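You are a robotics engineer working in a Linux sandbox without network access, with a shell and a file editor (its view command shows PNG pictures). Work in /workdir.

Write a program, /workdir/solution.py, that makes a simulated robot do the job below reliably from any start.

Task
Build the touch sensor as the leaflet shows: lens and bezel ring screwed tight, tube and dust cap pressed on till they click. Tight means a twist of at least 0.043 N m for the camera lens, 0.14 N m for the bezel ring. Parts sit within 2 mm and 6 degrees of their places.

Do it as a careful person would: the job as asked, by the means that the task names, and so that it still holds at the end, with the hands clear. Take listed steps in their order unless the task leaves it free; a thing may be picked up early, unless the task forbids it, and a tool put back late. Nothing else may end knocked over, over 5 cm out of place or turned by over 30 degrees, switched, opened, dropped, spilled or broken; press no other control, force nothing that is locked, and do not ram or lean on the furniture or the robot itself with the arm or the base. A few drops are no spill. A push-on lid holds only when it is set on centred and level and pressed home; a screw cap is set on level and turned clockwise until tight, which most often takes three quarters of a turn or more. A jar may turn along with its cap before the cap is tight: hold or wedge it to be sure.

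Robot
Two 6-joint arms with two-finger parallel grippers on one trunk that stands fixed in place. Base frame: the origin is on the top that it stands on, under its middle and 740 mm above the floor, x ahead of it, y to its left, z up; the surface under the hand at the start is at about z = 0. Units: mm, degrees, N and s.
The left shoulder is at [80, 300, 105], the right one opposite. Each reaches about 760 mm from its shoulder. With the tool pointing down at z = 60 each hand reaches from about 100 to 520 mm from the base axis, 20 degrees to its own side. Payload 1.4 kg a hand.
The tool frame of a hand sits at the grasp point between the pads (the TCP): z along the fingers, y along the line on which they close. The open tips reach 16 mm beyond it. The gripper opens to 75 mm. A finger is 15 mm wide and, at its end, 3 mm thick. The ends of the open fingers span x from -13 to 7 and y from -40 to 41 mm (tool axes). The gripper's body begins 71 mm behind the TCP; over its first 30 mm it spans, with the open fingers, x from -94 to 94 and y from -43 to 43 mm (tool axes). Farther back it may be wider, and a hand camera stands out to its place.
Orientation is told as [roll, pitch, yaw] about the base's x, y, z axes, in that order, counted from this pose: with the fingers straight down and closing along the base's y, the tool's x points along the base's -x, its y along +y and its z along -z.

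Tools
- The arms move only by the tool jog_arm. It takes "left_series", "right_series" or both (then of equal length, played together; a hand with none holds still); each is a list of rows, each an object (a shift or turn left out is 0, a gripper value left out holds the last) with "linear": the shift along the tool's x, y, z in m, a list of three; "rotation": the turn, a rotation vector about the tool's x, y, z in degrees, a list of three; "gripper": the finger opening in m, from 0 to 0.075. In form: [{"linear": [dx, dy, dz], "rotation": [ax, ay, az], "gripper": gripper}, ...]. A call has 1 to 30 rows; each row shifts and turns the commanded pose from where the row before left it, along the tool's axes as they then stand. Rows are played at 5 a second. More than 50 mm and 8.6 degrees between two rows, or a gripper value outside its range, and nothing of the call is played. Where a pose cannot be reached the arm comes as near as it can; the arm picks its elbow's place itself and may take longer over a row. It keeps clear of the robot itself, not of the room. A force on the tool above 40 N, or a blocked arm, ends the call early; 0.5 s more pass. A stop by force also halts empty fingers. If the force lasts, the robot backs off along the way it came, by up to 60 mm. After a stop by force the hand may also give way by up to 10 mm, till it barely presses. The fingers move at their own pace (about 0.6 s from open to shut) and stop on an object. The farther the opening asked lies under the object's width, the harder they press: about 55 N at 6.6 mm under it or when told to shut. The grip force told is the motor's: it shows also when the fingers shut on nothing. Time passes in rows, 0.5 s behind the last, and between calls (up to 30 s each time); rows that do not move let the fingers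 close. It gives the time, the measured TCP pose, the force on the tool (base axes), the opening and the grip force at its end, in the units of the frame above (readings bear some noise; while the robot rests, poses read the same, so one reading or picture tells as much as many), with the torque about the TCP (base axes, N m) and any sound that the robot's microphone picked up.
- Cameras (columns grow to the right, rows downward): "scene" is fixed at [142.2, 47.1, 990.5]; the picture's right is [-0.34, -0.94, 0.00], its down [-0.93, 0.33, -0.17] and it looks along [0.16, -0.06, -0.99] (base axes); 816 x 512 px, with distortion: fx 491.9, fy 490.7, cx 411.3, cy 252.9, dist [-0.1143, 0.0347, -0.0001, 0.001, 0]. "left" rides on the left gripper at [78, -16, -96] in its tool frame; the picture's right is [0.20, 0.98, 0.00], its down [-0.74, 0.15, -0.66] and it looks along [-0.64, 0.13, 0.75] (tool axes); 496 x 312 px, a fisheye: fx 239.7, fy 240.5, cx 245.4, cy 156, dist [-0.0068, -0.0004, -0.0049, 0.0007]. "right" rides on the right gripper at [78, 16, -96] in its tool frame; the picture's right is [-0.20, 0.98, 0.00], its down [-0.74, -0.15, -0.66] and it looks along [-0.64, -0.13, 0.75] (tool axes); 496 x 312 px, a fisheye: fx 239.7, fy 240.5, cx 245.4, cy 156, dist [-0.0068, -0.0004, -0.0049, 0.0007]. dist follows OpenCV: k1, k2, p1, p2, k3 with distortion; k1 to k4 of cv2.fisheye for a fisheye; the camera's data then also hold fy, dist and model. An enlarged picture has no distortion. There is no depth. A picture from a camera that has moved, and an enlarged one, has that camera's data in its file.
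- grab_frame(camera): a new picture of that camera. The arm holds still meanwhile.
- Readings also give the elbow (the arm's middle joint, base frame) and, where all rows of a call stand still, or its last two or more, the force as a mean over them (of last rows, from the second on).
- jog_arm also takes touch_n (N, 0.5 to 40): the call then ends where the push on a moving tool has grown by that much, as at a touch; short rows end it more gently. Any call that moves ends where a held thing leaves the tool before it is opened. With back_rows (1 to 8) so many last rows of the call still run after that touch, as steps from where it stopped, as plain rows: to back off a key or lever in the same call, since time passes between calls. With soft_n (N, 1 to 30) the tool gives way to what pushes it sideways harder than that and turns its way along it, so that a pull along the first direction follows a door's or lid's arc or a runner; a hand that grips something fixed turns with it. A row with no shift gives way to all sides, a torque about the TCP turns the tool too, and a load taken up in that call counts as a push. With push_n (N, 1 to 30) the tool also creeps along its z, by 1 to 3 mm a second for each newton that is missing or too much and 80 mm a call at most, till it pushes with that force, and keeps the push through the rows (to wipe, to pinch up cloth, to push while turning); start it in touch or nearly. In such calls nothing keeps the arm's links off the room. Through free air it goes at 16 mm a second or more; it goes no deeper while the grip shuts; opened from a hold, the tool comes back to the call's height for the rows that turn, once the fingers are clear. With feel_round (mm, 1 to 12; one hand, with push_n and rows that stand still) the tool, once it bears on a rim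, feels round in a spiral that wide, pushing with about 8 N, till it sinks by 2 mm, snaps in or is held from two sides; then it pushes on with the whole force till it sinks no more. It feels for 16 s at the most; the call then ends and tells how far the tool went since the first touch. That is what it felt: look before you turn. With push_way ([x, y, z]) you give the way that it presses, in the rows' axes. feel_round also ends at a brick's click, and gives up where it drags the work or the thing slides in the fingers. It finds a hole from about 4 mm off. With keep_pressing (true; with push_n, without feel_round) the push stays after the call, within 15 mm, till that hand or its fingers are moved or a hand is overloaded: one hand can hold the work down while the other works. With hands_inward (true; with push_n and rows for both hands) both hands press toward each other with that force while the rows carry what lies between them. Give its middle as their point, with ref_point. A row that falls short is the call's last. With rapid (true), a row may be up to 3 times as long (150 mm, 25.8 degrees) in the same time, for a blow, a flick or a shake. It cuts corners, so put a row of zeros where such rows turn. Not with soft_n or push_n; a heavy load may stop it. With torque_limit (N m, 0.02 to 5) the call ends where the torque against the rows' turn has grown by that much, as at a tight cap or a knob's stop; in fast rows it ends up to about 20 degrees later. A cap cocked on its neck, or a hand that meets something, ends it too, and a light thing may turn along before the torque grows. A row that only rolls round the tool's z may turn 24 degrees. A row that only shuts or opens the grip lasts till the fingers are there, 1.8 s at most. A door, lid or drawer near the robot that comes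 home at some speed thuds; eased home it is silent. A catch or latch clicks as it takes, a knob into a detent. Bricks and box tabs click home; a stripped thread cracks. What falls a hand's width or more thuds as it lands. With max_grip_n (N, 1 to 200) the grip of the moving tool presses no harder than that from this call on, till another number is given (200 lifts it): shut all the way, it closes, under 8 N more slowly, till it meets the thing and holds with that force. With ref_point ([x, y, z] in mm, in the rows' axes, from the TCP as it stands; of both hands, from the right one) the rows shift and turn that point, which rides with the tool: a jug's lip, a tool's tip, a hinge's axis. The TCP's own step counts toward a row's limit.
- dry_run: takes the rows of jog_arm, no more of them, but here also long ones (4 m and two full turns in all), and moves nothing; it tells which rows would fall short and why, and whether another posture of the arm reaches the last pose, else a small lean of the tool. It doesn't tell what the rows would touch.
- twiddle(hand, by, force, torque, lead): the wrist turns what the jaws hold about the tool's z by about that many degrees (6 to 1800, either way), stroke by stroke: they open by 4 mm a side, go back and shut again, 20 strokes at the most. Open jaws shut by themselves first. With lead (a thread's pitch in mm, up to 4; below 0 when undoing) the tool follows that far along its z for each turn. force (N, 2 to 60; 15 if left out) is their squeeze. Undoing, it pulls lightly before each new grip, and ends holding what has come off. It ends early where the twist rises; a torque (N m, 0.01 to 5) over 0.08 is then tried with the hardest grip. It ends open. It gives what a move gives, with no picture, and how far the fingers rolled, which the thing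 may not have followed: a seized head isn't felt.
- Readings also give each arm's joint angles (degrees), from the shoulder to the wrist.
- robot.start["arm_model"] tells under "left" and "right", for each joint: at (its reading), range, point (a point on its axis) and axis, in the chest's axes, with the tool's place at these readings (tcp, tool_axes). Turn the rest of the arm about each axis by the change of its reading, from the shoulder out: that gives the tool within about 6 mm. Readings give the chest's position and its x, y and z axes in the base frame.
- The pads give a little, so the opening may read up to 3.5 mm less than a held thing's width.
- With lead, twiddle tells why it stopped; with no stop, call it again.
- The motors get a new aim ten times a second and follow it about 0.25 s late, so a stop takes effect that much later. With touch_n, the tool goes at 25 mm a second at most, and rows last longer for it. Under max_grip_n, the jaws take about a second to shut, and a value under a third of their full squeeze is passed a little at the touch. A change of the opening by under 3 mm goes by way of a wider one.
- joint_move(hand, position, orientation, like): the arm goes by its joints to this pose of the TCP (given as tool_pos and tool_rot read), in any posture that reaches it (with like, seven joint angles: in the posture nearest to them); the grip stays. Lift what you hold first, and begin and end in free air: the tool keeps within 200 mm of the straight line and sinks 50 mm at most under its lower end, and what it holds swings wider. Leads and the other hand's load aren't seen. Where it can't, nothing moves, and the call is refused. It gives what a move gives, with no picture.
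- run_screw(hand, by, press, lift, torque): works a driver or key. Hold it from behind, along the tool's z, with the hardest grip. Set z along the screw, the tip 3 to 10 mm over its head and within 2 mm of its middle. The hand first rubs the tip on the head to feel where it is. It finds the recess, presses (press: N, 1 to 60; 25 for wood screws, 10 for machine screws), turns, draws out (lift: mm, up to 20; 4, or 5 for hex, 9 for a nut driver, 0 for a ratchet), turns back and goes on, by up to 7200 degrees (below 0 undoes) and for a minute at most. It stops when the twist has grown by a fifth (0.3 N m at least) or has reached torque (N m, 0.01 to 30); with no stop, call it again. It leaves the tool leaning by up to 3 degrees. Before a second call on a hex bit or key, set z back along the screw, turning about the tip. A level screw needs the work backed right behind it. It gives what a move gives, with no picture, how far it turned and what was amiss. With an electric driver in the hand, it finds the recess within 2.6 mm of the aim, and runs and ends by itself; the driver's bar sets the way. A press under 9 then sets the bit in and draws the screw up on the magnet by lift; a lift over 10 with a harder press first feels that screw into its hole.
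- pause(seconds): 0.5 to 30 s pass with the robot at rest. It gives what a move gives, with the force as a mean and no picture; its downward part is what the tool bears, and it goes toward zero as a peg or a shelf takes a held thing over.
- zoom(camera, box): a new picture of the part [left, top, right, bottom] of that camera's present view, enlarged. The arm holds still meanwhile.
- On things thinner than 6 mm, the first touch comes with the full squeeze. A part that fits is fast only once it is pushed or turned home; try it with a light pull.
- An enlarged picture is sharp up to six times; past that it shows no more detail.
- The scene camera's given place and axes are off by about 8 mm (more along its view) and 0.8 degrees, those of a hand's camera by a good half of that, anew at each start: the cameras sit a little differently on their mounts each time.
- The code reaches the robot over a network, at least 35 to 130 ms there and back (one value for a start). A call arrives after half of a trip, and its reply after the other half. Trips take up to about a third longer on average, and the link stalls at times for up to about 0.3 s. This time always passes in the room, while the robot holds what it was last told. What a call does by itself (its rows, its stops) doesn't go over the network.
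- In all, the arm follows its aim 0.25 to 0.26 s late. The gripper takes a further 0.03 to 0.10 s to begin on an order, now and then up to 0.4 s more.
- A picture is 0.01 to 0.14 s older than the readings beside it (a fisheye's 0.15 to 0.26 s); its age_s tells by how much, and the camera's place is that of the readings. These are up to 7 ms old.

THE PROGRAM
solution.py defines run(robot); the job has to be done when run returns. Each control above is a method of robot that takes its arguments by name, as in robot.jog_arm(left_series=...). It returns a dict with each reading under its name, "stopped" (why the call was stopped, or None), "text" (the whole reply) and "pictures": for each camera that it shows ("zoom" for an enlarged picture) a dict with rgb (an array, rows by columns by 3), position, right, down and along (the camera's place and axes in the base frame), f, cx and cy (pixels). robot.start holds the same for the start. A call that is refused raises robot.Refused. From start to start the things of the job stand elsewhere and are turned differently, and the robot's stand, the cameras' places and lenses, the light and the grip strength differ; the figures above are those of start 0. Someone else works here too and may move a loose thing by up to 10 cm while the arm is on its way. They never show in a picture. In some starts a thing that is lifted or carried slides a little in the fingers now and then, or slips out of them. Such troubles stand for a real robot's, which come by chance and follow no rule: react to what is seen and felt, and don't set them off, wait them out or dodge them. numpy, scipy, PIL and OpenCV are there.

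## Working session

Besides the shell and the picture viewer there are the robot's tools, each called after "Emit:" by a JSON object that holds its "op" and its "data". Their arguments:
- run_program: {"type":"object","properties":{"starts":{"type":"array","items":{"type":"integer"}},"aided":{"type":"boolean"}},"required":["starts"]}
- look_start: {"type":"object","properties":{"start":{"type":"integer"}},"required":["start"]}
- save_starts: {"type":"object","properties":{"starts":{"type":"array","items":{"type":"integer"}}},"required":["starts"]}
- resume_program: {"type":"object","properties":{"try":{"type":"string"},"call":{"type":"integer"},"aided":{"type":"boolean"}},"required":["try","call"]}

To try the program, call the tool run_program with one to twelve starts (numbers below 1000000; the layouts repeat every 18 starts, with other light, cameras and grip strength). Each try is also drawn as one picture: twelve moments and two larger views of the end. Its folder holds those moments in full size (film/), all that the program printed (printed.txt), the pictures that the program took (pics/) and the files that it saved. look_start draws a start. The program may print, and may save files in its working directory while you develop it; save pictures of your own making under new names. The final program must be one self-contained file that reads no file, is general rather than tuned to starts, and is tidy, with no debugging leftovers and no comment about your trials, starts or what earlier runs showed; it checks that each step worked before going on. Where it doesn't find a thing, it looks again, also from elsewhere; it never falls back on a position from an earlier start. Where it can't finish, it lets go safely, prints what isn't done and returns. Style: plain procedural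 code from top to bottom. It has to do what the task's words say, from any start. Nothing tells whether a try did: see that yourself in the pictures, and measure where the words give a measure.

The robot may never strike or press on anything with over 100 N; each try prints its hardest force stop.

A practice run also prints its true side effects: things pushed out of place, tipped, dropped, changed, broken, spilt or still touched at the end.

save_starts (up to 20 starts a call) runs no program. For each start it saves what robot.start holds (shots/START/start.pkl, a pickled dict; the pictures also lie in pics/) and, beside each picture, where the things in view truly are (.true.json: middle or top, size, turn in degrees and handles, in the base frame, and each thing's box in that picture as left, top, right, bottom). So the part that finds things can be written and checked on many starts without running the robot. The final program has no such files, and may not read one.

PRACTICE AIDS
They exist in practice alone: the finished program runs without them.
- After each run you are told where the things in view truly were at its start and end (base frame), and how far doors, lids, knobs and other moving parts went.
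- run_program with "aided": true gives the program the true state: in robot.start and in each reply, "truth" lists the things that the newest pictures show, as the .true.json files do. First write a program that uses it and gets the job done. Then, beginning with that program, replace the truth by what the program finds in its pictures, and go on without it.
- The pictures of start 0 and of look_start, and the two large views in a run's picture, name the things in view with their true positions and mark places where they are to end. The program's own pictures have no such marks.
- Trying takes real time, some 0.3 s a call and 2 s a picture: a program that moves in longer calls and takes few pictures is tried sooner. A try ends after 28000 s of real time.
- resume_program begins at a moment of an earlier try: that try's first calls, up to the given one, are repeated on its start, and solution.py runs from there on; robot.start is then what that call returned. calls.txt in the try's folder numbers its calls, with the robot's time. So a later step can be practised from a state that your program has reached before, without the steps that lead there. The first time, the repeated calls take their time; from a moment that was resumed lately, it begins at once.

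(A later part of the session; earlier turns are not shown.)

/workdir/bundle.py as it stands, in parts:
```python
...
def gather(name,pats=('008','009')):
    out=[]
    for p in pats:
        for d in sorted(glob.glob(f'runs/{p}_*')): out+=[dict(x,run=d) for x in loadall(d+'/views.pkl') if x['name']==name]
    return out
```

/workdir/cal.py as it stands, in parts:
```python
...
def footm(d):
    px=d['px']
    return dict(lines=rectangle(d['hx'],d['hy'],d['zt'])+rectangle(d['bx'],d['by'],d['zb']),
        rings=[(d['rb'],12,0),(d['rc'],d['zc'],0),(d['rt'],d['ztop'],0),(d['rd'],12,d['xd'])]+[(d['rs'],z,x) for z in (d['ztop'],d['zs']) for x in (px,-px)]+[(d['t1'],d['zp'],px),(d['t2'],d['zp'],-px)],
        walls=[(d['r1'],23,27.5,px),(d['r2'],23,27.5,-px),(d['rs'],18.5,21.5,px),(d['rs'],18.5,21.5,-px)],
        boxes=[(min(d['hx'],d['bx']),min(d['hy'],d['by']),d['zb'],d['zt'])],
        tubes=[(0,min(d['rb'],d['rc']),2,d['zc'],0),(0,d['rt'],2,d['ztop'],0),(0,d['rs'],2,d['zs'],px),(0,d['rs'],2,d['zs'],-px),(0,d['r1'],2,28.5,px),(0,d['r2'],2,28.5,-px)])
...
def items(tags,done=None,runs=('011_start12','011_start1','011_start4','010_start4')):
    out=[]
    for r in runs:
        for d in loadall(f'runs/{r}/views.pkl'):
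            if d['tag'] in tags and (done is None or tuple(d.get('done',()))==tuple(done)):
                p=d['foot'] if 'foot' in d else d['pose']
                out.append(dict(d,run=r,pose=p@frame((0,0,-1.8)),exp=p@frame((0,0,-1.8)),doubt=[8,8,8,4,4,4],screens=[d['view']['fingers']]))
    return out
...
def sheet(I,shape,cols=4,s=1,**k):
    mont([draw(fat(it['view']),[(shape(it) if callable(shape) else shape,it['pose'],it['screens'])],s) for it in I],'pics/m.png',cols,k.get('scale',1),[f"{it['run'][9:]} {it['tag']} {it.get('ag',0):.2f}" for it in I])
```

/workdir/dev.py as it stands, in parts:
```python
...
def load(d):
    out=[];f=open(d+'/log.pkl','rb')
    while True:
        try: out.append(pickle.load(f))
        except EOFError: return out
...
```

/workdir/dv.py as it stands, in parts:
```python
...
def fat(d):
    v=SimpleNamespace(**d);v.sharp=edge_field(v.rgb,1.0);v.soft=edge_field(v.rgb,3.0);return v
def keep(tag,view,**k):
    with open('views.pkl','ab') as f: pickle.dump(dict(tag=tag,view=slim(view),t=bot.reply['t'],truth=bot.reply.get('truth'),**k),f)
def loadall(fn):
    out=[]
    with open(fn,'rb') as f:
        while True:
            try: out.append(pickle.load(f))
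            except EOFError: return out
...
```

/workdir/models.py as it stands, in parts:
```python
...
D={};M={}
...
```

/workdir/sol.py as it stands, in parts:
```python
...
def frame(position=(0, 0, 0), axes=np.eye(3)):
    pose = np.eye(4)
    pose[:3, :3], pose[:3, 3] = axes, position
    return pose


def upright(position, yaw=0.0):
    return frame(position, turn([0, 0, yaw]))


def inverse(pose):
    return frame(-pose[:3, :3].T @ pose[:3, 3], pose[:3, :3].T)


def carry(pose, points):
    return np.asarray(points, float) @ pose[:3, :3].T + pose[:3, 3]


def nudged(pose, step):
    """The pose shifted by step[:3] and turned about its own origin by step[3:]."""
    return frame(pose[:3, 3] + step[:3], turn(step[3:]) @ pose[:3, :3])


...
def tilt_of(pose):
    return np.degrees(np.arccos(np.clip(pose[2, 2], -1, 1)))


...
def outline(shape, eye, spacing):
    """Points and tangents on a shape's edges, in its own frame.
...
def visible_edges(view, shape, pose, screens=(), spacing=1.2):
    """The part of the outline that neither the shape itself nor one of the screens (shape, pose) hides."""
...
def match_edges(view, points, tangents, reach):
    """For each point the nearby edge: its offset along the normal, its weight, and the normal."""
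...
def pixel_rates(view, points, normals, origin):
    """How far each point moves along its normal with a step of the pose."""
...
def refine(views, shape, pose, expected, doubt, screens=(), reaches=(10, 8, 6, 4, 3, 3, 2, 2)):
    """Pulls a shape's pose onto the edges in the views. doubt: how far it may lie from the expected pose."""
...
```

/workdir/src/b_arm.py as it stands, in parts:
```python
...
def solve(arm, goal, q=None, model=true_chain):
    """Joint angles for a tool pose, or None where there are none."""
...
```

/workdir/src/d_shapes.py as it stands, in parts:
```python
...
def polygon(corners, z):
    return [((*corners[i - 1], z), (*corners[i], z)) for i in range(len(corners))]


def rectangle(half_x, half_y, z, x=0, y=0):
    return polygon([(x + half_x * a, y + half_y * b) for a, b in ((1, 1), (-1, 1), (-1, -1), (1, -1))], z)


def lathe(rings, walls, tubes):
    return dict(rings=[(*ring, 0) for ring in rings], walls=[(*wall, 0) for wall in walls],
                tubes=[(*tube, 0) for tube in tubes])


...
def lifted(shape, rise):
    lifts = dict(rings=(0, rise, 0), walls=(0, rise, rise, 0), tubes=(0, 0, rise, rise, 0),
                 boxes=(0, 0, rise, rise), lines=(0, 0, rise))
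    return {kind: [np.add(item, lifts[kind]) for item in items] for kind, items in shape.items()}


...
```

View /workdir/pics/m.png

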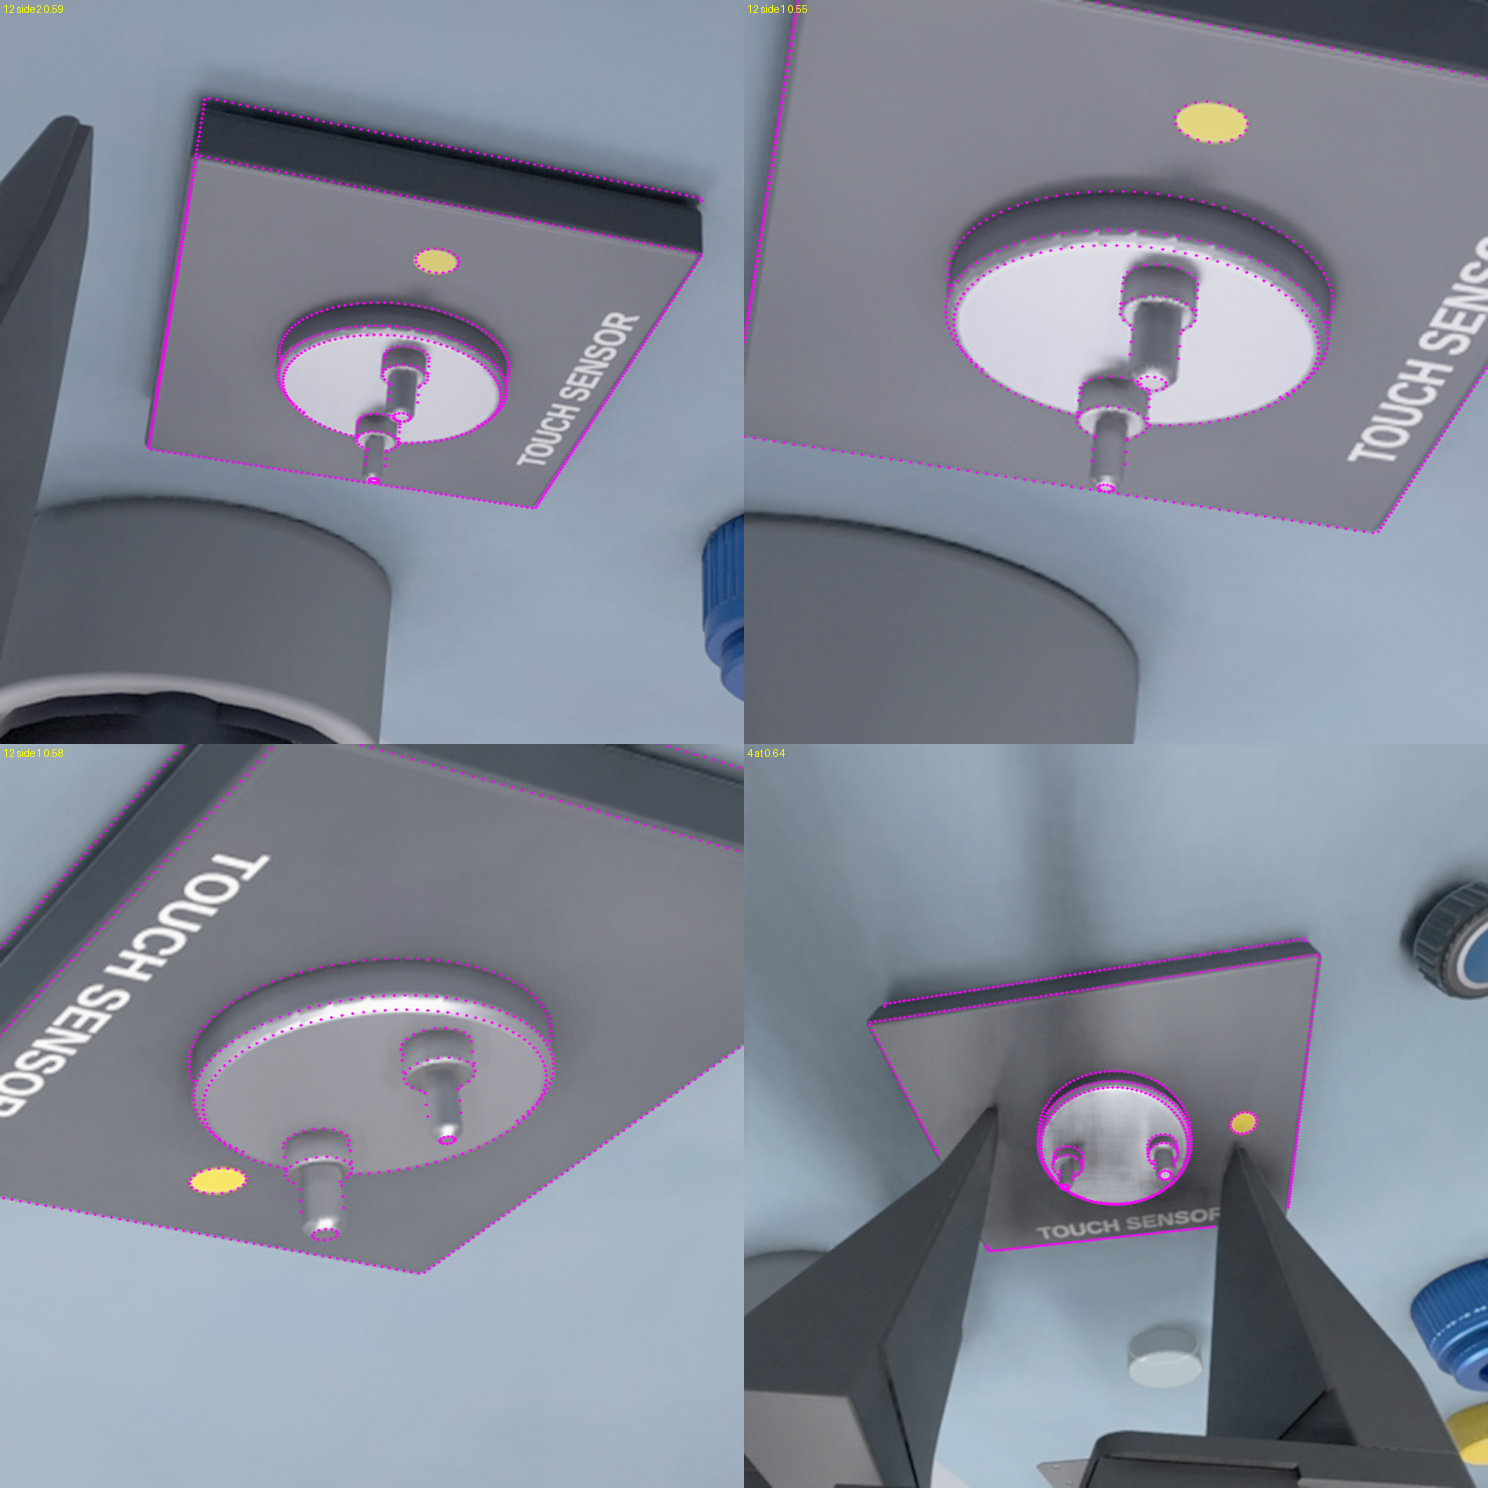

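```bash
cd /workdir; cat >> cal.py <<'E'
import models
ORDER=['board','lens','tube','ring','disc','dome','bezel','cap']
SEATS=dict(board=22,lens=30.8,tube=12,ring=55,disc=64,dome=72,bezel=52.7,cap=78.5)
def merge(*shapes):
    out={}
    for s in shapes:
        for k,v in s.items(): out.setdefault(k,[]).extend(v)
    return out
def solid(s): return {k:v for k,v in s.items() if k in('tubes','boxes')}
def pairs(runs=('011_start12','011_start1','011_start4')):
    out=[]
    for r in runs:
        L=loadall(f'runs/{r}/views.pkl')
        for a,b in zip(L,L[1:]):
            if (a['tag'],b['tag']) in(('after2','after1'),('side2','side1')):
                p=a['foot']@frame((0,0,-1.8));done=a['done']
                if r=='011_start4' and done and len(done)<3: continue
                if r=='011_start1' and len(done)==2: continue
                out.append(dict(views=[a['view'],b['view']],view=b['view'],tag=a['tag'][:4],done=done,run=r,pose=p,exp=p,doubt=[8,8,8,4,4,4],screens=[a['view']['fingers']],name=done[-1] if done else 'foot'))
    return out
def bundle2(items,make,dims,free,reaches=(4,3,2,2,2),sig=.5):
    """make(dims,item)"""
    dims=dict(dims);d0=dict(dims);n=len(free)
    for it in items: it['fat']=[fat(v) for v in it.get('views',[it['view']])]
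    for reach in reaches:
        H=np.eye(n)/sig**2;b=-np.array([dims[k]-d0[k] for k in free])/sig**2;keep=[]
        for it in items:
            sh=make(dims,it);pose,it['ag']=refine(it['fat'],sh,it['pose'],it['exp'],it['doubt'],it['screens'],(reach,reach));it['pose']=pose
            A=np.diag(1/np.array(it['doubt'],float)**2);B=np.zeros((6,n));g=np.zeros(6)
            eye=carry(inverse(pose),it['fat'][0].pose[:3,3]);P,T=outline(sh,eye,1.2);S=set(map(tuple,visible_edges(it['fat'][0],sh,pose,it['screens'])[0].round(2)));ok=np.array([tuple(p) in S for p in P.round(2)]);D=[]
            for k in free:
                for e in (1e-4,-1e-4):
                    P2=outline(make(dict(dims,**{k:dims[k]+e}),it),eye,1.2)[0]
                    if len(P2)==len(P):break
                D.append(((P2-P)/e)[ok]@pose[:3,:3].T if len(P2)==len(P) else 0*P[ok])
            W=carry(pose,P[ok])
            for v in it['fat']:
                off,w,nn=match_edges(v,W,T[ok]@pose[:3,:3].T,reach);Jm=pixel_rates(v,W,nn,pose[:3,3])
                Jd=np.stack([(Jm[:,:3]*d).sum(1) for d in D],1);ww=w/(1+(off/(0.3*reach))**2)**2/reach**2
                A+=Jm.T@(Jm*ww[:,None]);B+=Jm.T@(Jd*ww[:,None]);g+=Jm.T@(ww*off);H+=Jd.T@(Jd*ww[:,None]);b+=Jd.T@(ww*off)
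            H-=B.T@np.linalg.solve(A,B);b-=B.T@np.linalg.solve(A,g);keep.append((A,B))
        d=np.linalg.solve(H,b)
        for k,x in zip(free,d):dims[k]+=x
        for it,(A,B) in zip(items,keep): it['pose']=nudged(it['pose'],-np.linalg.solve(A,B@d))
    for it in items: del it['fat']
    print({k:round(float(dims[k]),2) for k in free},'ag',np.mean([it['ag'] for it in items]).round(3))
    return dims
E
python3 - <<'E'
from cal import *
d,I=pickle.load(open('calfoot.pkl','rb'))
top=[i for i in I if not i['tag'].startswith('side')];d['zb']=1.8
d=bundle2(top,lambda d,it:footm(d),d,['zb','bx','by'])
d2=bundle2(I,lambda d,it:footm(d) if not it['tag'].startswith('side') else dict(footm(d),lines=rectangle(d['hx'],d['hy'],d['zt'])),d,[k for k in d if k!='zp'],sig=.3)
P=pairs()
for it in P:
    sh=merge(footm(d2),*[solid(lifted(SHAPES[n],SEATS[n])) for n in it['done']]);vs=[fat(v) for v in it['views']]
    if it['tag']=='side': sh['lines']=sh['lines'][:4]
    it['pose'],it['ag']=fit(vs,sh,it['pose'],14,10,2,it['screens'],yaws=(-2,2));it['exp']=it['pose']
print([(i['name'],i['tag'],round(float(i['ag']),2)) for i in P])
pickle.dump((d2,P),open('calpairs.pkl','wb'))
E
```

```text
{'zb': 1.29, 'bx': 51.92, 'by': 41.68} ag 0.577
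{'hx': 51.74, 'hy': 41.7, 'zt': 11.47, 'bx': 51.88, 'by': 41.65, 'zb': 1.06, 'rb': 21.38, 'rc': 21.06, 'zc': 16.6, 'rt': 20.19, 'ztop': 17.79, 'rd': 3.64, 'xd': 36.18, 'rs': 3.99, 'zs': 21.6, 'px': 13.04, 't1': 1.48, 't2': 0.81, 'r1': 2.55, 'r2': 1.87} ag 0.586
[('foot', 'side', 0.56), ('foot', 'side', 0.56), ('board', 'afte', 0.58), ('board', 'afte', 0.52), ('board', 'afte', 0.5), ('board', 'side', 0.57), ('lens', 'afte', 0.52), ('lens', 'afte', 0.52), ('lens', 'afte', 0.53), ('lens', 'side', 0.56), ('tube', 'afte', 0.55), ('tube', 'afte', 0.56), ('tube', 'afte', 0.57), ('tube', 'side', 0.63), ('ring', 'afte', 0.64), ('ring', 'afte', 0.62), ('ring', 'afte', 0.62), ('ring', 'side', 0.63), ('disc', 'afte', 0.76), ('disc', 'afte', 0.52), ('disc', 'afte', 0.61), ('disc', 'side', 0.71), ('dome', 'afte', 0.71), ('dome', 'afte', 0.56), ('dome', 'afte', 0.61), ('dome', 'side', 0.75), ('bezel', 'afte', 0.2), ('bezel', 'afte', 0.15), ('bezel', 'afte', 0.24), ('bezel', 'side', 0.67), ('cap', 'afte', 0.69), ('cap', 'afte', 0.62), ('cap', 'afte', 0.59), ('cap', 'side', 0.77), ('foot', 'side', 0.59), ('foot', 'side', 0.59), ('board', 'afte', 0.57), ('board', 'afte', 0.53), ('board', 'afte', 0.6), ('board', 'side', 0.53), ('tube', 'afte', 0.58), ('tube', 'afte', 0.56), ('tube', 'afte', 0.57), ('tube', 'side', 0.65), ('ring', 'afte', 0.56), ('ring', 'afte', 0.58), ('ring', 'afte', 0.67), ('ring', 'side', 0.65), ('disc', 'afte', 0.6), ('disc', 'afte', 0.67), ('disc', 'afte', 0.7), ('disc', 'side', 0.78), ('dome', 'afte', 0.7), ('dome', 'afte', 0.67), ('dome', 'afte', 0.66), ('dome', 'side', 0.77), ('foot', 'side', 0.59), ('foot', 'side', 0.58), ('tube', 'afte', 0.52), ('tube', 'afte', 0.53), ('tube', 'afte', 0.5), ('tube', 'side', 0.7), ('ring', 'afte', 0.56), ('ring', 'afte', 0.62), ('ring',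 'afte', 0.45), ('ring', 'side', 0.72), ('disc', 'afte', 0.59), ('disc', 'afte', 0.64), ('disc', 'afte', 0.56), ('disc', 'side', 0.72), ('dome', 'afte', 0.68), ('dome', 'afte', 0.66), ('dome', 'afte', 0.6), ('dome', 'side', 0.74)]
```

```bash
cd /workdir; python3 - <<'E'
from cal import *
d,P=pickle.load(open('calpairs.pkl','rb'))
for it in P:
    if it['ag']<.3:
        sh=merge(footm(d),*[solid(lifted(SHAPES[n],SEATS[n])) for n in it['done']]);vs=[fat(v) for v in it['views']]
        it['pose'],it['ag']=fit(vs,sh,it['pose']@upright((0,0,0),-15),20,12,2,it['screens'],yaws=(-3,3));it['exp']=it['pose'];print(it['ag'])
pickle.dump((d,P),open('calpairs.pkl','wb'))
# overlay present part models at true seats, and refit the part alone
for n in ORDER:
    out=[]
    for it in P:
        if it['name']==n:
            v=[fat(x) for x in it['views']][::-1];e=it['pose']@frame((0,0,SEATS[n]));below=merge(solid(footm(d)),*[solid(lifted(SHAPES[m],SEATS[m])) for m in it['done'][:-1]])
            p,ag=refine(v[:1],SHAPES[n],e,e,[4,4,4,3,3,3],it['screens']+[(below,it['pose'])]);eye=carry(inverse(e),v[0].pose[:3,3]);r=inverse(e)@p
            u=eye/np.linalg.norm(eye);out.append(f"{it['tag'][0]} los{r[:3,3]@u/np.linalg.norm(eye)*100:+.1f}% {r[:3,3].round(1)} t{tilt_of(r):.1f} {ag:.2f}")
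    print(n,'; '.join(out))
S=[[i for i in P if i['name']==n and i['tag']=='afte'][1] for n in ORDER]
sheet(S,lambda it:merge(footm(d),*[lifted(SHAPES[n],SEATS[n]) for n in it['done']]),4,1,scale=.85)
E
```

```text
0.5815146471937028
0.642364505953472
0.6147150092205814
board a los+1.1% [ 0.9 -0.   1.2] t0.5 0.63; a los+0.2% [-0.2 -0.   0.3] t0.9 0.52; a los+0.7% [0.5 0.  1. ] t0.9 0.55; s los+0.3% [0.3 0.9 0.4] t0.7 0.50; a los+1.4% [1.4 0.3 1.8] t0.4 0.63; a los+1.2% [-0.2 -0.8  1.8] t0.7 0.59; a los+1.9% [1.8 0.2 2.7] t0.3 0.63; s los+0.3% [-0.2  0.8  0.6] t1.3 0.50
lens a los+0.2% [-0.1 -0.3  0.3] t0.1 0.65; a los+1.1% [0.1 0.7 1.7] t0.5 0.64; a los-0.2% [ 0.  -0.1 -0.5] t0.5 0.62; s los-0.0% [-0.1  0.3  0.4] t0.1 0.48
tube a los-0.5% [ 0.3 -0.1 -0.9] t0.3 0.28; a los+0.1% [-0.   1.  -0.2] t1.6 0.40; a los+0.5% [-0.2 -0.5  0.9] t0.3 0.38; s los+0.0% [ 0.  -0.1 -0.1] t0.5 0.33; a los+0.7% [ 0.6 -1.1  0.7] t0.6 0.25; a los+0.5% [-0.4 -1.3  0.3] t0.4 0.37; a los+1.1% [ 1.3 -0.3  1.7] t0.3 0.40; s los+0.4% [-0.4  1.2  0.6] t0.6 0.29; a los+1.0% [0.2 1.5 1.2] t0.8 0.38; a los+1.2% [1.1 1.1 1.9] t1.2 0.43; a los+0.3% [0.  0.7 0.4] t0.5 0.30; s los-0.2% [ 0.5  0.4 -0.4] t0.4 0.31
ring a los+0.1% [-0.5 -1.6  0.3] t0.6 0.47; a los+1.4% [0.3 0.9 2.1] t0.6 0.62; a los-0.1% [ 0.3 -0.1 -0.1] t0.3 0.15; s los+0.2% [ 0.9 -0.3  0.4] t0.8 0.49; a los+0.1% [0.1 0.7 0.5] t0.8 0.54; a los+1.2% [ 0.7 -0.8  1.9] t0.2 0.61; a los+0.6% [1.4 0.4 0.3] t0.4 0.60; s los+0.3% [-0.4  0.5  0.7] t0.8 0.43; a los+0.4% [0.  0.3 0.4] t0.8 0.58; a los+2.0% [ 1.3 -0.   3. ] t0.8 0.63; a los-0.2% [ 0.1  0.1 -0.4] t1.0 0.19; s los-0.1% [ 0.5 -0.2  0. ] t0.5 0.48
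disc a los+0.3% [ 0.2 -0.1  0.3] t0.3 0.60; a los+0.8% [-0.4 -0.   1.3] t0.2 0.28; a los-0.2% [ 0.8  0.7 -0.7] t0.4 0.20; s los-0.4% [-0.2 -1.1  0.1] t0.1 0.41; a los-0.4% [-0.2 -0.4 -0.4] t0.6 0.46; a los-0.4% [ 0.   0.4 -0.8] t1.1 0.49; a los-0.2% [-0.1  0.4 -0.6] t0.9 0.56; s los-0.2% [-0.5  0.8  0.4] t0.6 0.40; a los+0.3% [-0.9  1.2 -0.1] t1.6 0.62; a los+0.4% [-0.2 -0.6  1.1] t0.8 0.53; a los+0.2% [0.5 0.4 0.5] t0.5 0.25; s los-0.1% [ 0.1  0.2 -0.4] t1.8 0.43
dome a los-0.5% [ 0.1  0.5 -0.6] t0.6 0.68; a los-0.3% [ 0.2  0.8 -0.2] t1.6 0.46; a los-0.3% [ 1.2  0.9 -1.1] t2.0 0.40; s los-0.5% [-0.7 -1.3 -0.4] t0.3 0.61; a los+0.1% [-0.3 -0.1  0.3] t0.9 0.20; a los-0.9% [ 0.2  1.4 -1.7] t1.2 0.27; a los-0.9% [ 0.9  1.  -2. ] t1.0 0.44; s los-0.9% [-0.   3.1 -0.2] t0.2 0.54; a los+0.6% [-2.4  0.1 -0.2] t0.2 0.56; a los+0.2% [-0.5 -0.2  0.1] t0.1 0.15; a los-0.3% [-0.5 -0.4 -0.8] t0.9 0.67; s los-0.4% [-1.4  0.3  0.4] t0.2 0.59
bezel a los-1.0% [ 1.5 -0.9 -1.3] t1.4 0.41; a los+1.4% [-0.2  1.4  2.1] t0.4 0.53; a los+0.2% [-1.2  0.2 -0.1] t0.9 0.29; s los-0.7% [-0.7  1.9 -1. ] t0.4 0.58
cap a los+0.1% [ 0.3 -0.7 -0.3] t0.6 0.64; a los+0.6% [ 0.2 -2.1  0.1] t0.5 0.60; a los+0.5% [ 1.6 -0.6 -0. ] t3.2 0.39; s los-0.1% [-0.3 -0.2  0.1] t0.4 0.71
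```

View /workdir/pics/m.png

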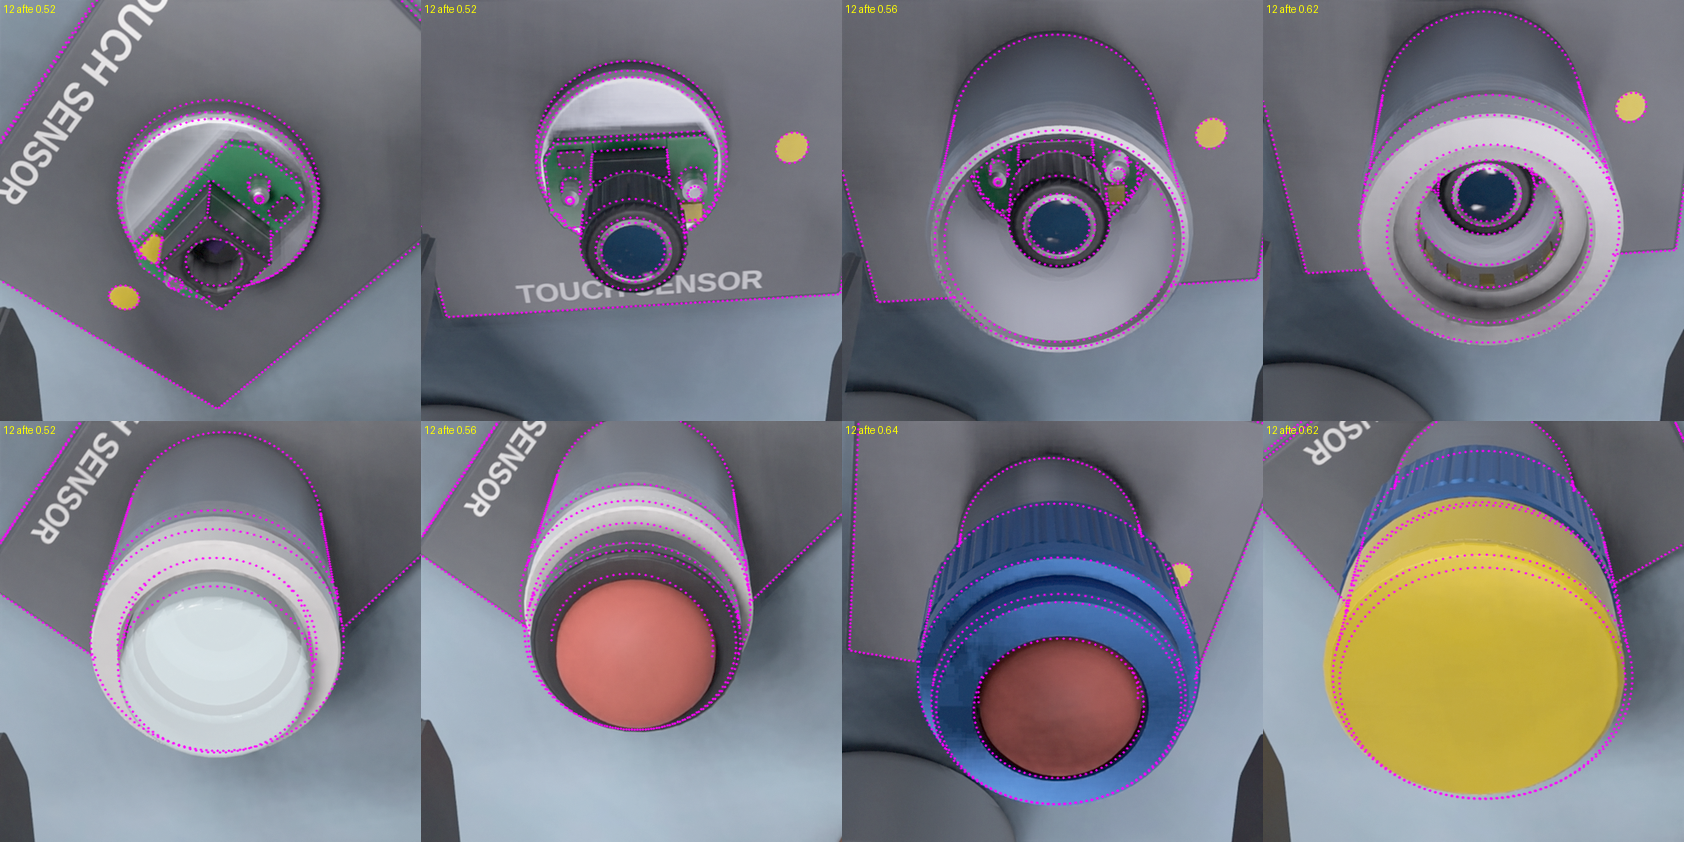

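```bash
cd /workdir; cat >> cal.py <<'E'
PM=dict(foot=footm)
PD={}
PD['board']=dict(hx=18,hy=9.8,cx=15.3,cy=5.9,t=2.15,s=7.75,top=15.6,r1=2.87,r2=2.16,px=13,ri=5.37,zi=14.5,ax=12.1,ay=-6.8,aw=3.1,ah=2.35,az=3.1,kx=-12.2,ky=6.65,kw=2.55,kh=1.7,kz=3.15,z0=0)
PM['board']=lambda d:dict(lines=[l for z in (d['z0'],d['t']) for l in polygon([(x*s,y*s) for s in (1,-1) for x,y in ((d['hx'],-d['cy']),(d['hx'],d['cy']),(d['cx'],d['hy']),(-d['cx'],d['hy']))],z)]
    +rectangle(d['s'],d['s'],d['top'])+rectangle(d['s'],d['s'],d['t'])+[((x,y,4),(x,y,15)) for x in (d['s'],-d['s']) for y in (d['s'],-d['s'])]+rectangle(d['aw'],d['ah'],d['az'],d['ax'],d['ay'])+rectangle(d['kw'],d['kh'],d['kz'],d['kx'],d['ky']),
    rings=[(d['r1'],d['t'],d['px']),(d['r2'],d['t'],-d['px']),(d['ri'],d['zi'],0)],boxes=[(d['hx'],d['cy'],d['z0'],d['t']),(d['cx'],d['hy'],d['z0'],d['t']),(d['s'],d['s'],0,d['zi']-.3)],tubes=[(7,d['s'],0,d['top'],0)])
PD['lens']=dict(r=10,zb=7.6,zt=18.5,ro=7.04,ri=5.96,top=20,rs=5.05)
PM['lens']=lambda d:lathe([(d['r'],d['zb']),(d['r'],d['zt']),(d['ro'],d['top']),(d['ri'],d['top'])],[(d['r'],8.5,18),(d['rs'],1.5,7)],[(0,d['r'],d['zb'],d['zt']),(0,7,8,d['top']),(0,d['rs'],1,8)])
PD['tube']=dict(r=24.1,z0=.3,ro=23.2,ri=21.6,top=48,rc=24.1,zc=47,rt=24.5,rb=21.5)
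PM['tube']=lambda d:lathe([(d['r'],d['z0']),(d['ro'],d['top']),(d['ri'],d['top']),(d['rc'],d['zc']),(d['rb'],d['z0'])],[(d['r'],1,36),(d['rt'],39,45)],[(max(d['ri'],d['rb']),d['ro'],0,d['top']),(22,min(d['r'],d['rc']),d['z0'],d['zc'])])
PD['ring']=dict(r=24.4,top=13.7,zf=4.9,rc=19.2,rb=13.95,zb=8.45,z0=.1)
PM['ring']=lambda d:lathe([(d['r'],d['top']),(d['r'],d['zf']),(d['rc'],d['top']),(d['rb'],d['zb']),(d['rb'],d['z0'])],[(d['r'],6,13)],[(d['rc'],d['r'],d['zf'],d['top']),(18.4,20,5,12.5),(d['rb'],19.8,d['z0'],d['zb']),(15,21,1.2,8.4)])
PD['disc']=dict(r=18,zt=13.1,zb=.8)
PM['disc']=lambda d:lathe([(d['r'],d['zt']),(d['r'],d['zb'])],[(d['r'],2,12)],[(0,d['r'],d['zb'],d['zt'])])
PD['dome']=dict(r=21.5,z0=0,zt=8.8,rc=20.6,top=10,rd=16.05)
PM['dome']=lambda d:lathe([(d['r'],d['z0']),(d['r'],d['zt']),(d['rc'],d['top']),(d['rd'],d['top'])],[(d['r'],1,8)],[(0,d['r'],d['z0'],d['zt']),(0,d['rc'],0,d['top']),(0,15.8,0,14),(0,13.5,0,17),(0,10,0,19.5)])
PD['bezel']=dict(r=28.4,z0=.2,zs=25.6,rn=25,zn=32.9,rt=24,top=34,rb=16.7)
PM['bezel']=lambda d:lathe([(d['r'],d['z0']),(d['r'],d['zs']),(d['rn'],d['zn']),(d['rt'],d['top']),(d['rb'],d['top'])],[(d['r'],1,22),(d['rn'],27,32)],[(24.9,d['r'],d['z0'],d['zs']),(22,d['rn'],20,d['zn']),(d['rb'],d['rt'],31,d['top'])])
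PD['cap']=dict(r=28,z0=.2,zt=19.4,rt=26.55,top=21)
PM['cap']=lambda d:lathe([(d['r'],d['z0']),(d['r'],d['zt']),(d['rt'],d['top'])],[(d['r'],1,19)],[(0,d['r'],d['z0'],d['zt']),(0,d['rt'],2,d['top'])])
def sub(D,n): return {k.split('.')[1]:v for k,v in D.items() if k.startswith(n+'.')}
_c={}
def part(D,n,rise=False):
    d=sub(D,n);key=(n,rise,tuple(d.values()))
    if key not in _c:
        s=PM[n](d);_c[key]=lifted(s,d['seat']) if rise else s
    return _c[key]
def make(D,it):
    if it.get('alone'): return part(D,it['name'])
    f=part(D,'foot')
    if it['tag']=='side': f=dict(f,lines=f['lines'][:4])
    done=[n for n in it['done'] if not(n in('board','lens') and (it['run']=='011_start4' or n=='lens' and it['run']=='011_start1' or 'disc' in it['done']))]
    return merge(f,*[part(D,n,True) for n in done])
E
cat > c1.py <<'E'
from cal import *
d,P=pickle.load(open('calpairs.pkl','rb'))
D={'foot.'+k:v for k,v in d.items()}
for n in ORDER: D.update({n+'.'+k:v for k,v in dict(PD[n],seat=SEATS[n]).items()})
I=[]
for it in P:
    for v in it['views']:
        x=dict(it,view=v,views=[v]);x['pose'],x['ag']=fit([fat(v)],make(D,x),x['pose'],4,3,1.5,x['screens']);x['exp']=x['pose'];I.append(x)
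print(' '.join(f"{i['name'][:2]}{i['ag']:.2f}" for i in I))
A=[]
for r in ('011_start12','011_start1','011_start4','010_start4'):
    for x in loadall(f'runs/{r}/views.pkl'):
        if x['tag'] in('near','held','high1','low1') and x['name']!='foot':
            it=dict(view=x['view'],views=[x['view']],alone=1,name=x['name'],tag=x['tag'],run=r,pose=x['pose'],exp=x['pose'],doubt=[5,5,5,4,4,4],screens=[x['view']['fingers']])
            it['pose'],it['ag']=refine([fat(x['view'])],make(D,it),it['pose'],it['exp'],it['doubt'],it['screens'])
            if it['ag']>.38: A.append(it)
for n in ORDER:
    for x in gather(n,('009',)):
        if x['tag'] not in('far','near','at','shut','held'):
            it=dict(view=x['view'],views=[x['view']],alone=1,name=n,tag=x['tag'],run=x['run'],pose=x['pose'],exp=x['pose'],doubt=[5,5,5,4,4,4],screens=x.get('screens',[x['view']['fingers']]))
            it['pose'],it['ag']=refine([fat(x['view'])],make(D,it),it['pose'],it['exp'],it['doubt'],it['screens'])
            print(n,x['tag'],round(it['ag'],2),end='; ')
            if it['ag']>.42: A.append(it)
pickle.dump((D,I,A),open('calall.pkl','wb'))
E
time python3 c1.py
```

```text
fo0.61 fo0.56 fo0.56 fo0.57 bo0.56 bo0.54 bo0.52 bo0.50 bo0.51 bo0.47 bo0.56 bo0.50 le0.53 le0.53 le0.54 le0.49 le0.53 le0.52 le0.53 le0.51 tu0.45 tu0.39 tu0.52 tu0.41 tu0.48 tu0.41 tu0.46 tu0.44 ri0.53 ri0.47 ri0.56 ri0.49 ri0.52 ri0.44 ri0.49 ri0.45 di0.58 di0.50 di0.50 di0.45 di0.52 di0.53 di0.51 di0.46 do0.60 do0.56 do0.51 do0.52 do0.59 do0.54 do0.54 do0.51 be0.54 be0.53 be0.58 be0.54 be0.55 be0.51 be0.55 be0.51 ca0.58 ca0.56 ca0.55 ca0.57 ca0.54 ca0.59 ca0.63 ca0.53 fo0.64 fo0.61 fo0.62 fo0.58 bo0.60 bo0.52 bo0.56 bo0.50 bo0.61 bo0.50 bo0.54 bo0.50 tu0.46 tu0.36 tu0.42 tu0.36 tu0.45 tu0.38 tu0.46 tu0.38 ri0.50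 ri0.45 ri0.52 ri0.46 ri0.51 ri0.49 ri0.49 ri0.41 di0.57 di0.48 di0.52 di0.50 di0.52 di0.44 di0.49 di0.38 do0.51 do0.45 do0.51 do0.42 do0.50 do0.44 do0.45 do0.37 fo0.65 fo0.56 fo0.60 fo0.57 tu0.45 tu0.41 tu0.46 tu0.43 tu0.39 tu0.36 tu0.48 tu0.47 ri0.51 ri0.50 ri0.51 ri0.49 ri0.45 ri0.43 ri0.51 ri0.46 di0.52 di0.50 di0.47 di0.44 di0.50 di0.49 di0.49 di0.41 do0.55 do0.58 do0.56 do0.52 do0.56 do0.54 do0.44 do0.42
board side0 0.13; board side1 0.15; board side2 0.12; board side0 0.21; board side1 0.19; board side2 0.1; lens side0 0.1; lens side1 0.12; lens side2 0.16; lens side0 0.09; lens side1 0.13; lens side2 0.11; tube side0 0.11; tube side1 0.08; tube side2 0.13; tube side0 0.1; tube side1 0.47; tube side2 0.11; ring side0 0.17; ring side1 0.33; ring side2 0.21; ring side0 0.14; ring side1 0.12; ring side2 0.2; disc side0 0.07; disc side1 0.21; disc side2 0.11; disc side0 0.06; disc side1 0.06; disc side2 0.07; dome side0 0.15; dome side1 0.4; dome side2 0.14; dome side0 0.16; dome side1 0.14; dome side2 0.25; bezel side0 0.18; bezel side1 0.24; bezel side2 0.17; cap side0 0.1; cap side1 0.16; cap side2 0.15; cap side0 0.1; cap side1 0.09; cap side2 0.35; 
real	1m9.070s
user	1m2.577s
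sys	0m6.207s
```

```bash
cd /workdir; cat > c2.py <<'E'
from cal import *
D,I,A=pickle.load(open('calall.pkl','rb'));A=[a for a in A if not a['tag'].startswith('side')]
for rnd in range(2):
    for n in ORDER:
        its=[i for i in I if n in i['done'][-(1 if n=='board' else 2):] and not(n=='lens' and i['run']!='011_start12')]+[a for a in A if a['name']==n][:10]
        free=[k for k in D if k.startswith(n+'.') and k.split('.')[1] not in(('top',) if n not in('board','disc','dome','ring') else ('z0',) if n=='board' else ('zt',) if n=='disc' else ('top',))]
        D=bundle2(its,make,D,free,reaches=(3,2,2) ,sig=.25 if rnd==0 else .15)
    print()
pickle.dump((D,I,A),open('calall2.pkl','wb'))
E
time python3 c2.py | sed -E "s/'[a-z]+\.([a-z0-9]+)':/\1/g"
```

```text
{hx 18.11, hy 9.85, cx 15.42, cy 5.92, t 2.11, s 7.78, top 15.61, r1 2.88, r2 2.17, px 13.03, ri 5.38, zi 14.49, ax 12.11, ay -6.82, aw 3.19, ah 2.36, az 3.07, kx -12.22, ky 6.69, kw 2.6, kh 1.7, kz 3.08, seat 22.0} ag 0.553
{r 10.01, zb 7.67, zt 18.54, ro 7.05, ri 5.96, rs 5.05, seat 30.78} ag 0.537
{r 24.18, z0 0.33, ro 23.24, ri 21.69, rc 24.1, zc 46.98, rt 24.54, rb 21.54, seat 11.99} ag 0.466
{r 24.43, zf 5.04, rc 19.2, rb 13.95, zb 8.53, z0 0.37, seat 55.0} ag 0.503
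{r 18.0, zb 0.9, seat 64.0} ag 0.519
{r 21.43, z0 0.15, zt 8.74, rc 20.55, rd 16.03, seat 71.88} ag 0.561
{r 28.46, z0 0.28, zs 25.43, rn 24.97, zn 32.89, rt 23.92, rb 16.74, seat 52.52} ag 0.571
{r 27.93, z0 0.22, zt 19.36, rt 26.49, seat 78.55} ag 0.617

{hx 18.16, hy 9.87, cx 15.46, cy 5.93, t 2.1, s 7.8, top 15.63, r1 2.89, r2 2.19, px 13.05, ri 5.38, zi 14.5, ax 12.13, ay -6.84, aw 3.21, ah 2.37, az 3.06, kx -12.23, ky 6.71, kw 2.61, kh 1.71, kz 3.05, seat 21.99} ag 0.557
{r 10.02, zb 7.71, zt 18.56, ro 7.05, ri 5.96, rs 5.05, seat 30.76} ag 0.542
{r 24.24, z0 0.35, ro 23.28, ri 21.76, rc 24.11, zc 47.0, rt 24.58, rb 21.55, seat 11.99} ag 0.474
{r 24.45, zf 5.15, rc 19.18, rb 13.95, zb 8.62, z0 0.5, seat 54.98} ag 0.508
{r 18.0, zb 0.95, seat 64.0} ag 0.528
{r 21.38, z0 0.18, zt 8.72, rc 20.51, rd 16.0, seat 71.83} ag 0.57
{r 28.47, z0 0.33, zs 25.35, rn 24.94, zn 32.86, rt 23.87, rb 16.82, seat 52.55} ag 0.595
{r 27.92, z0 0.23, zt 19.34, rt 26.48, seat 78.54} ag 0.619

real	3m12.066s
user	3m8.081s
sys	0m4.152s
```

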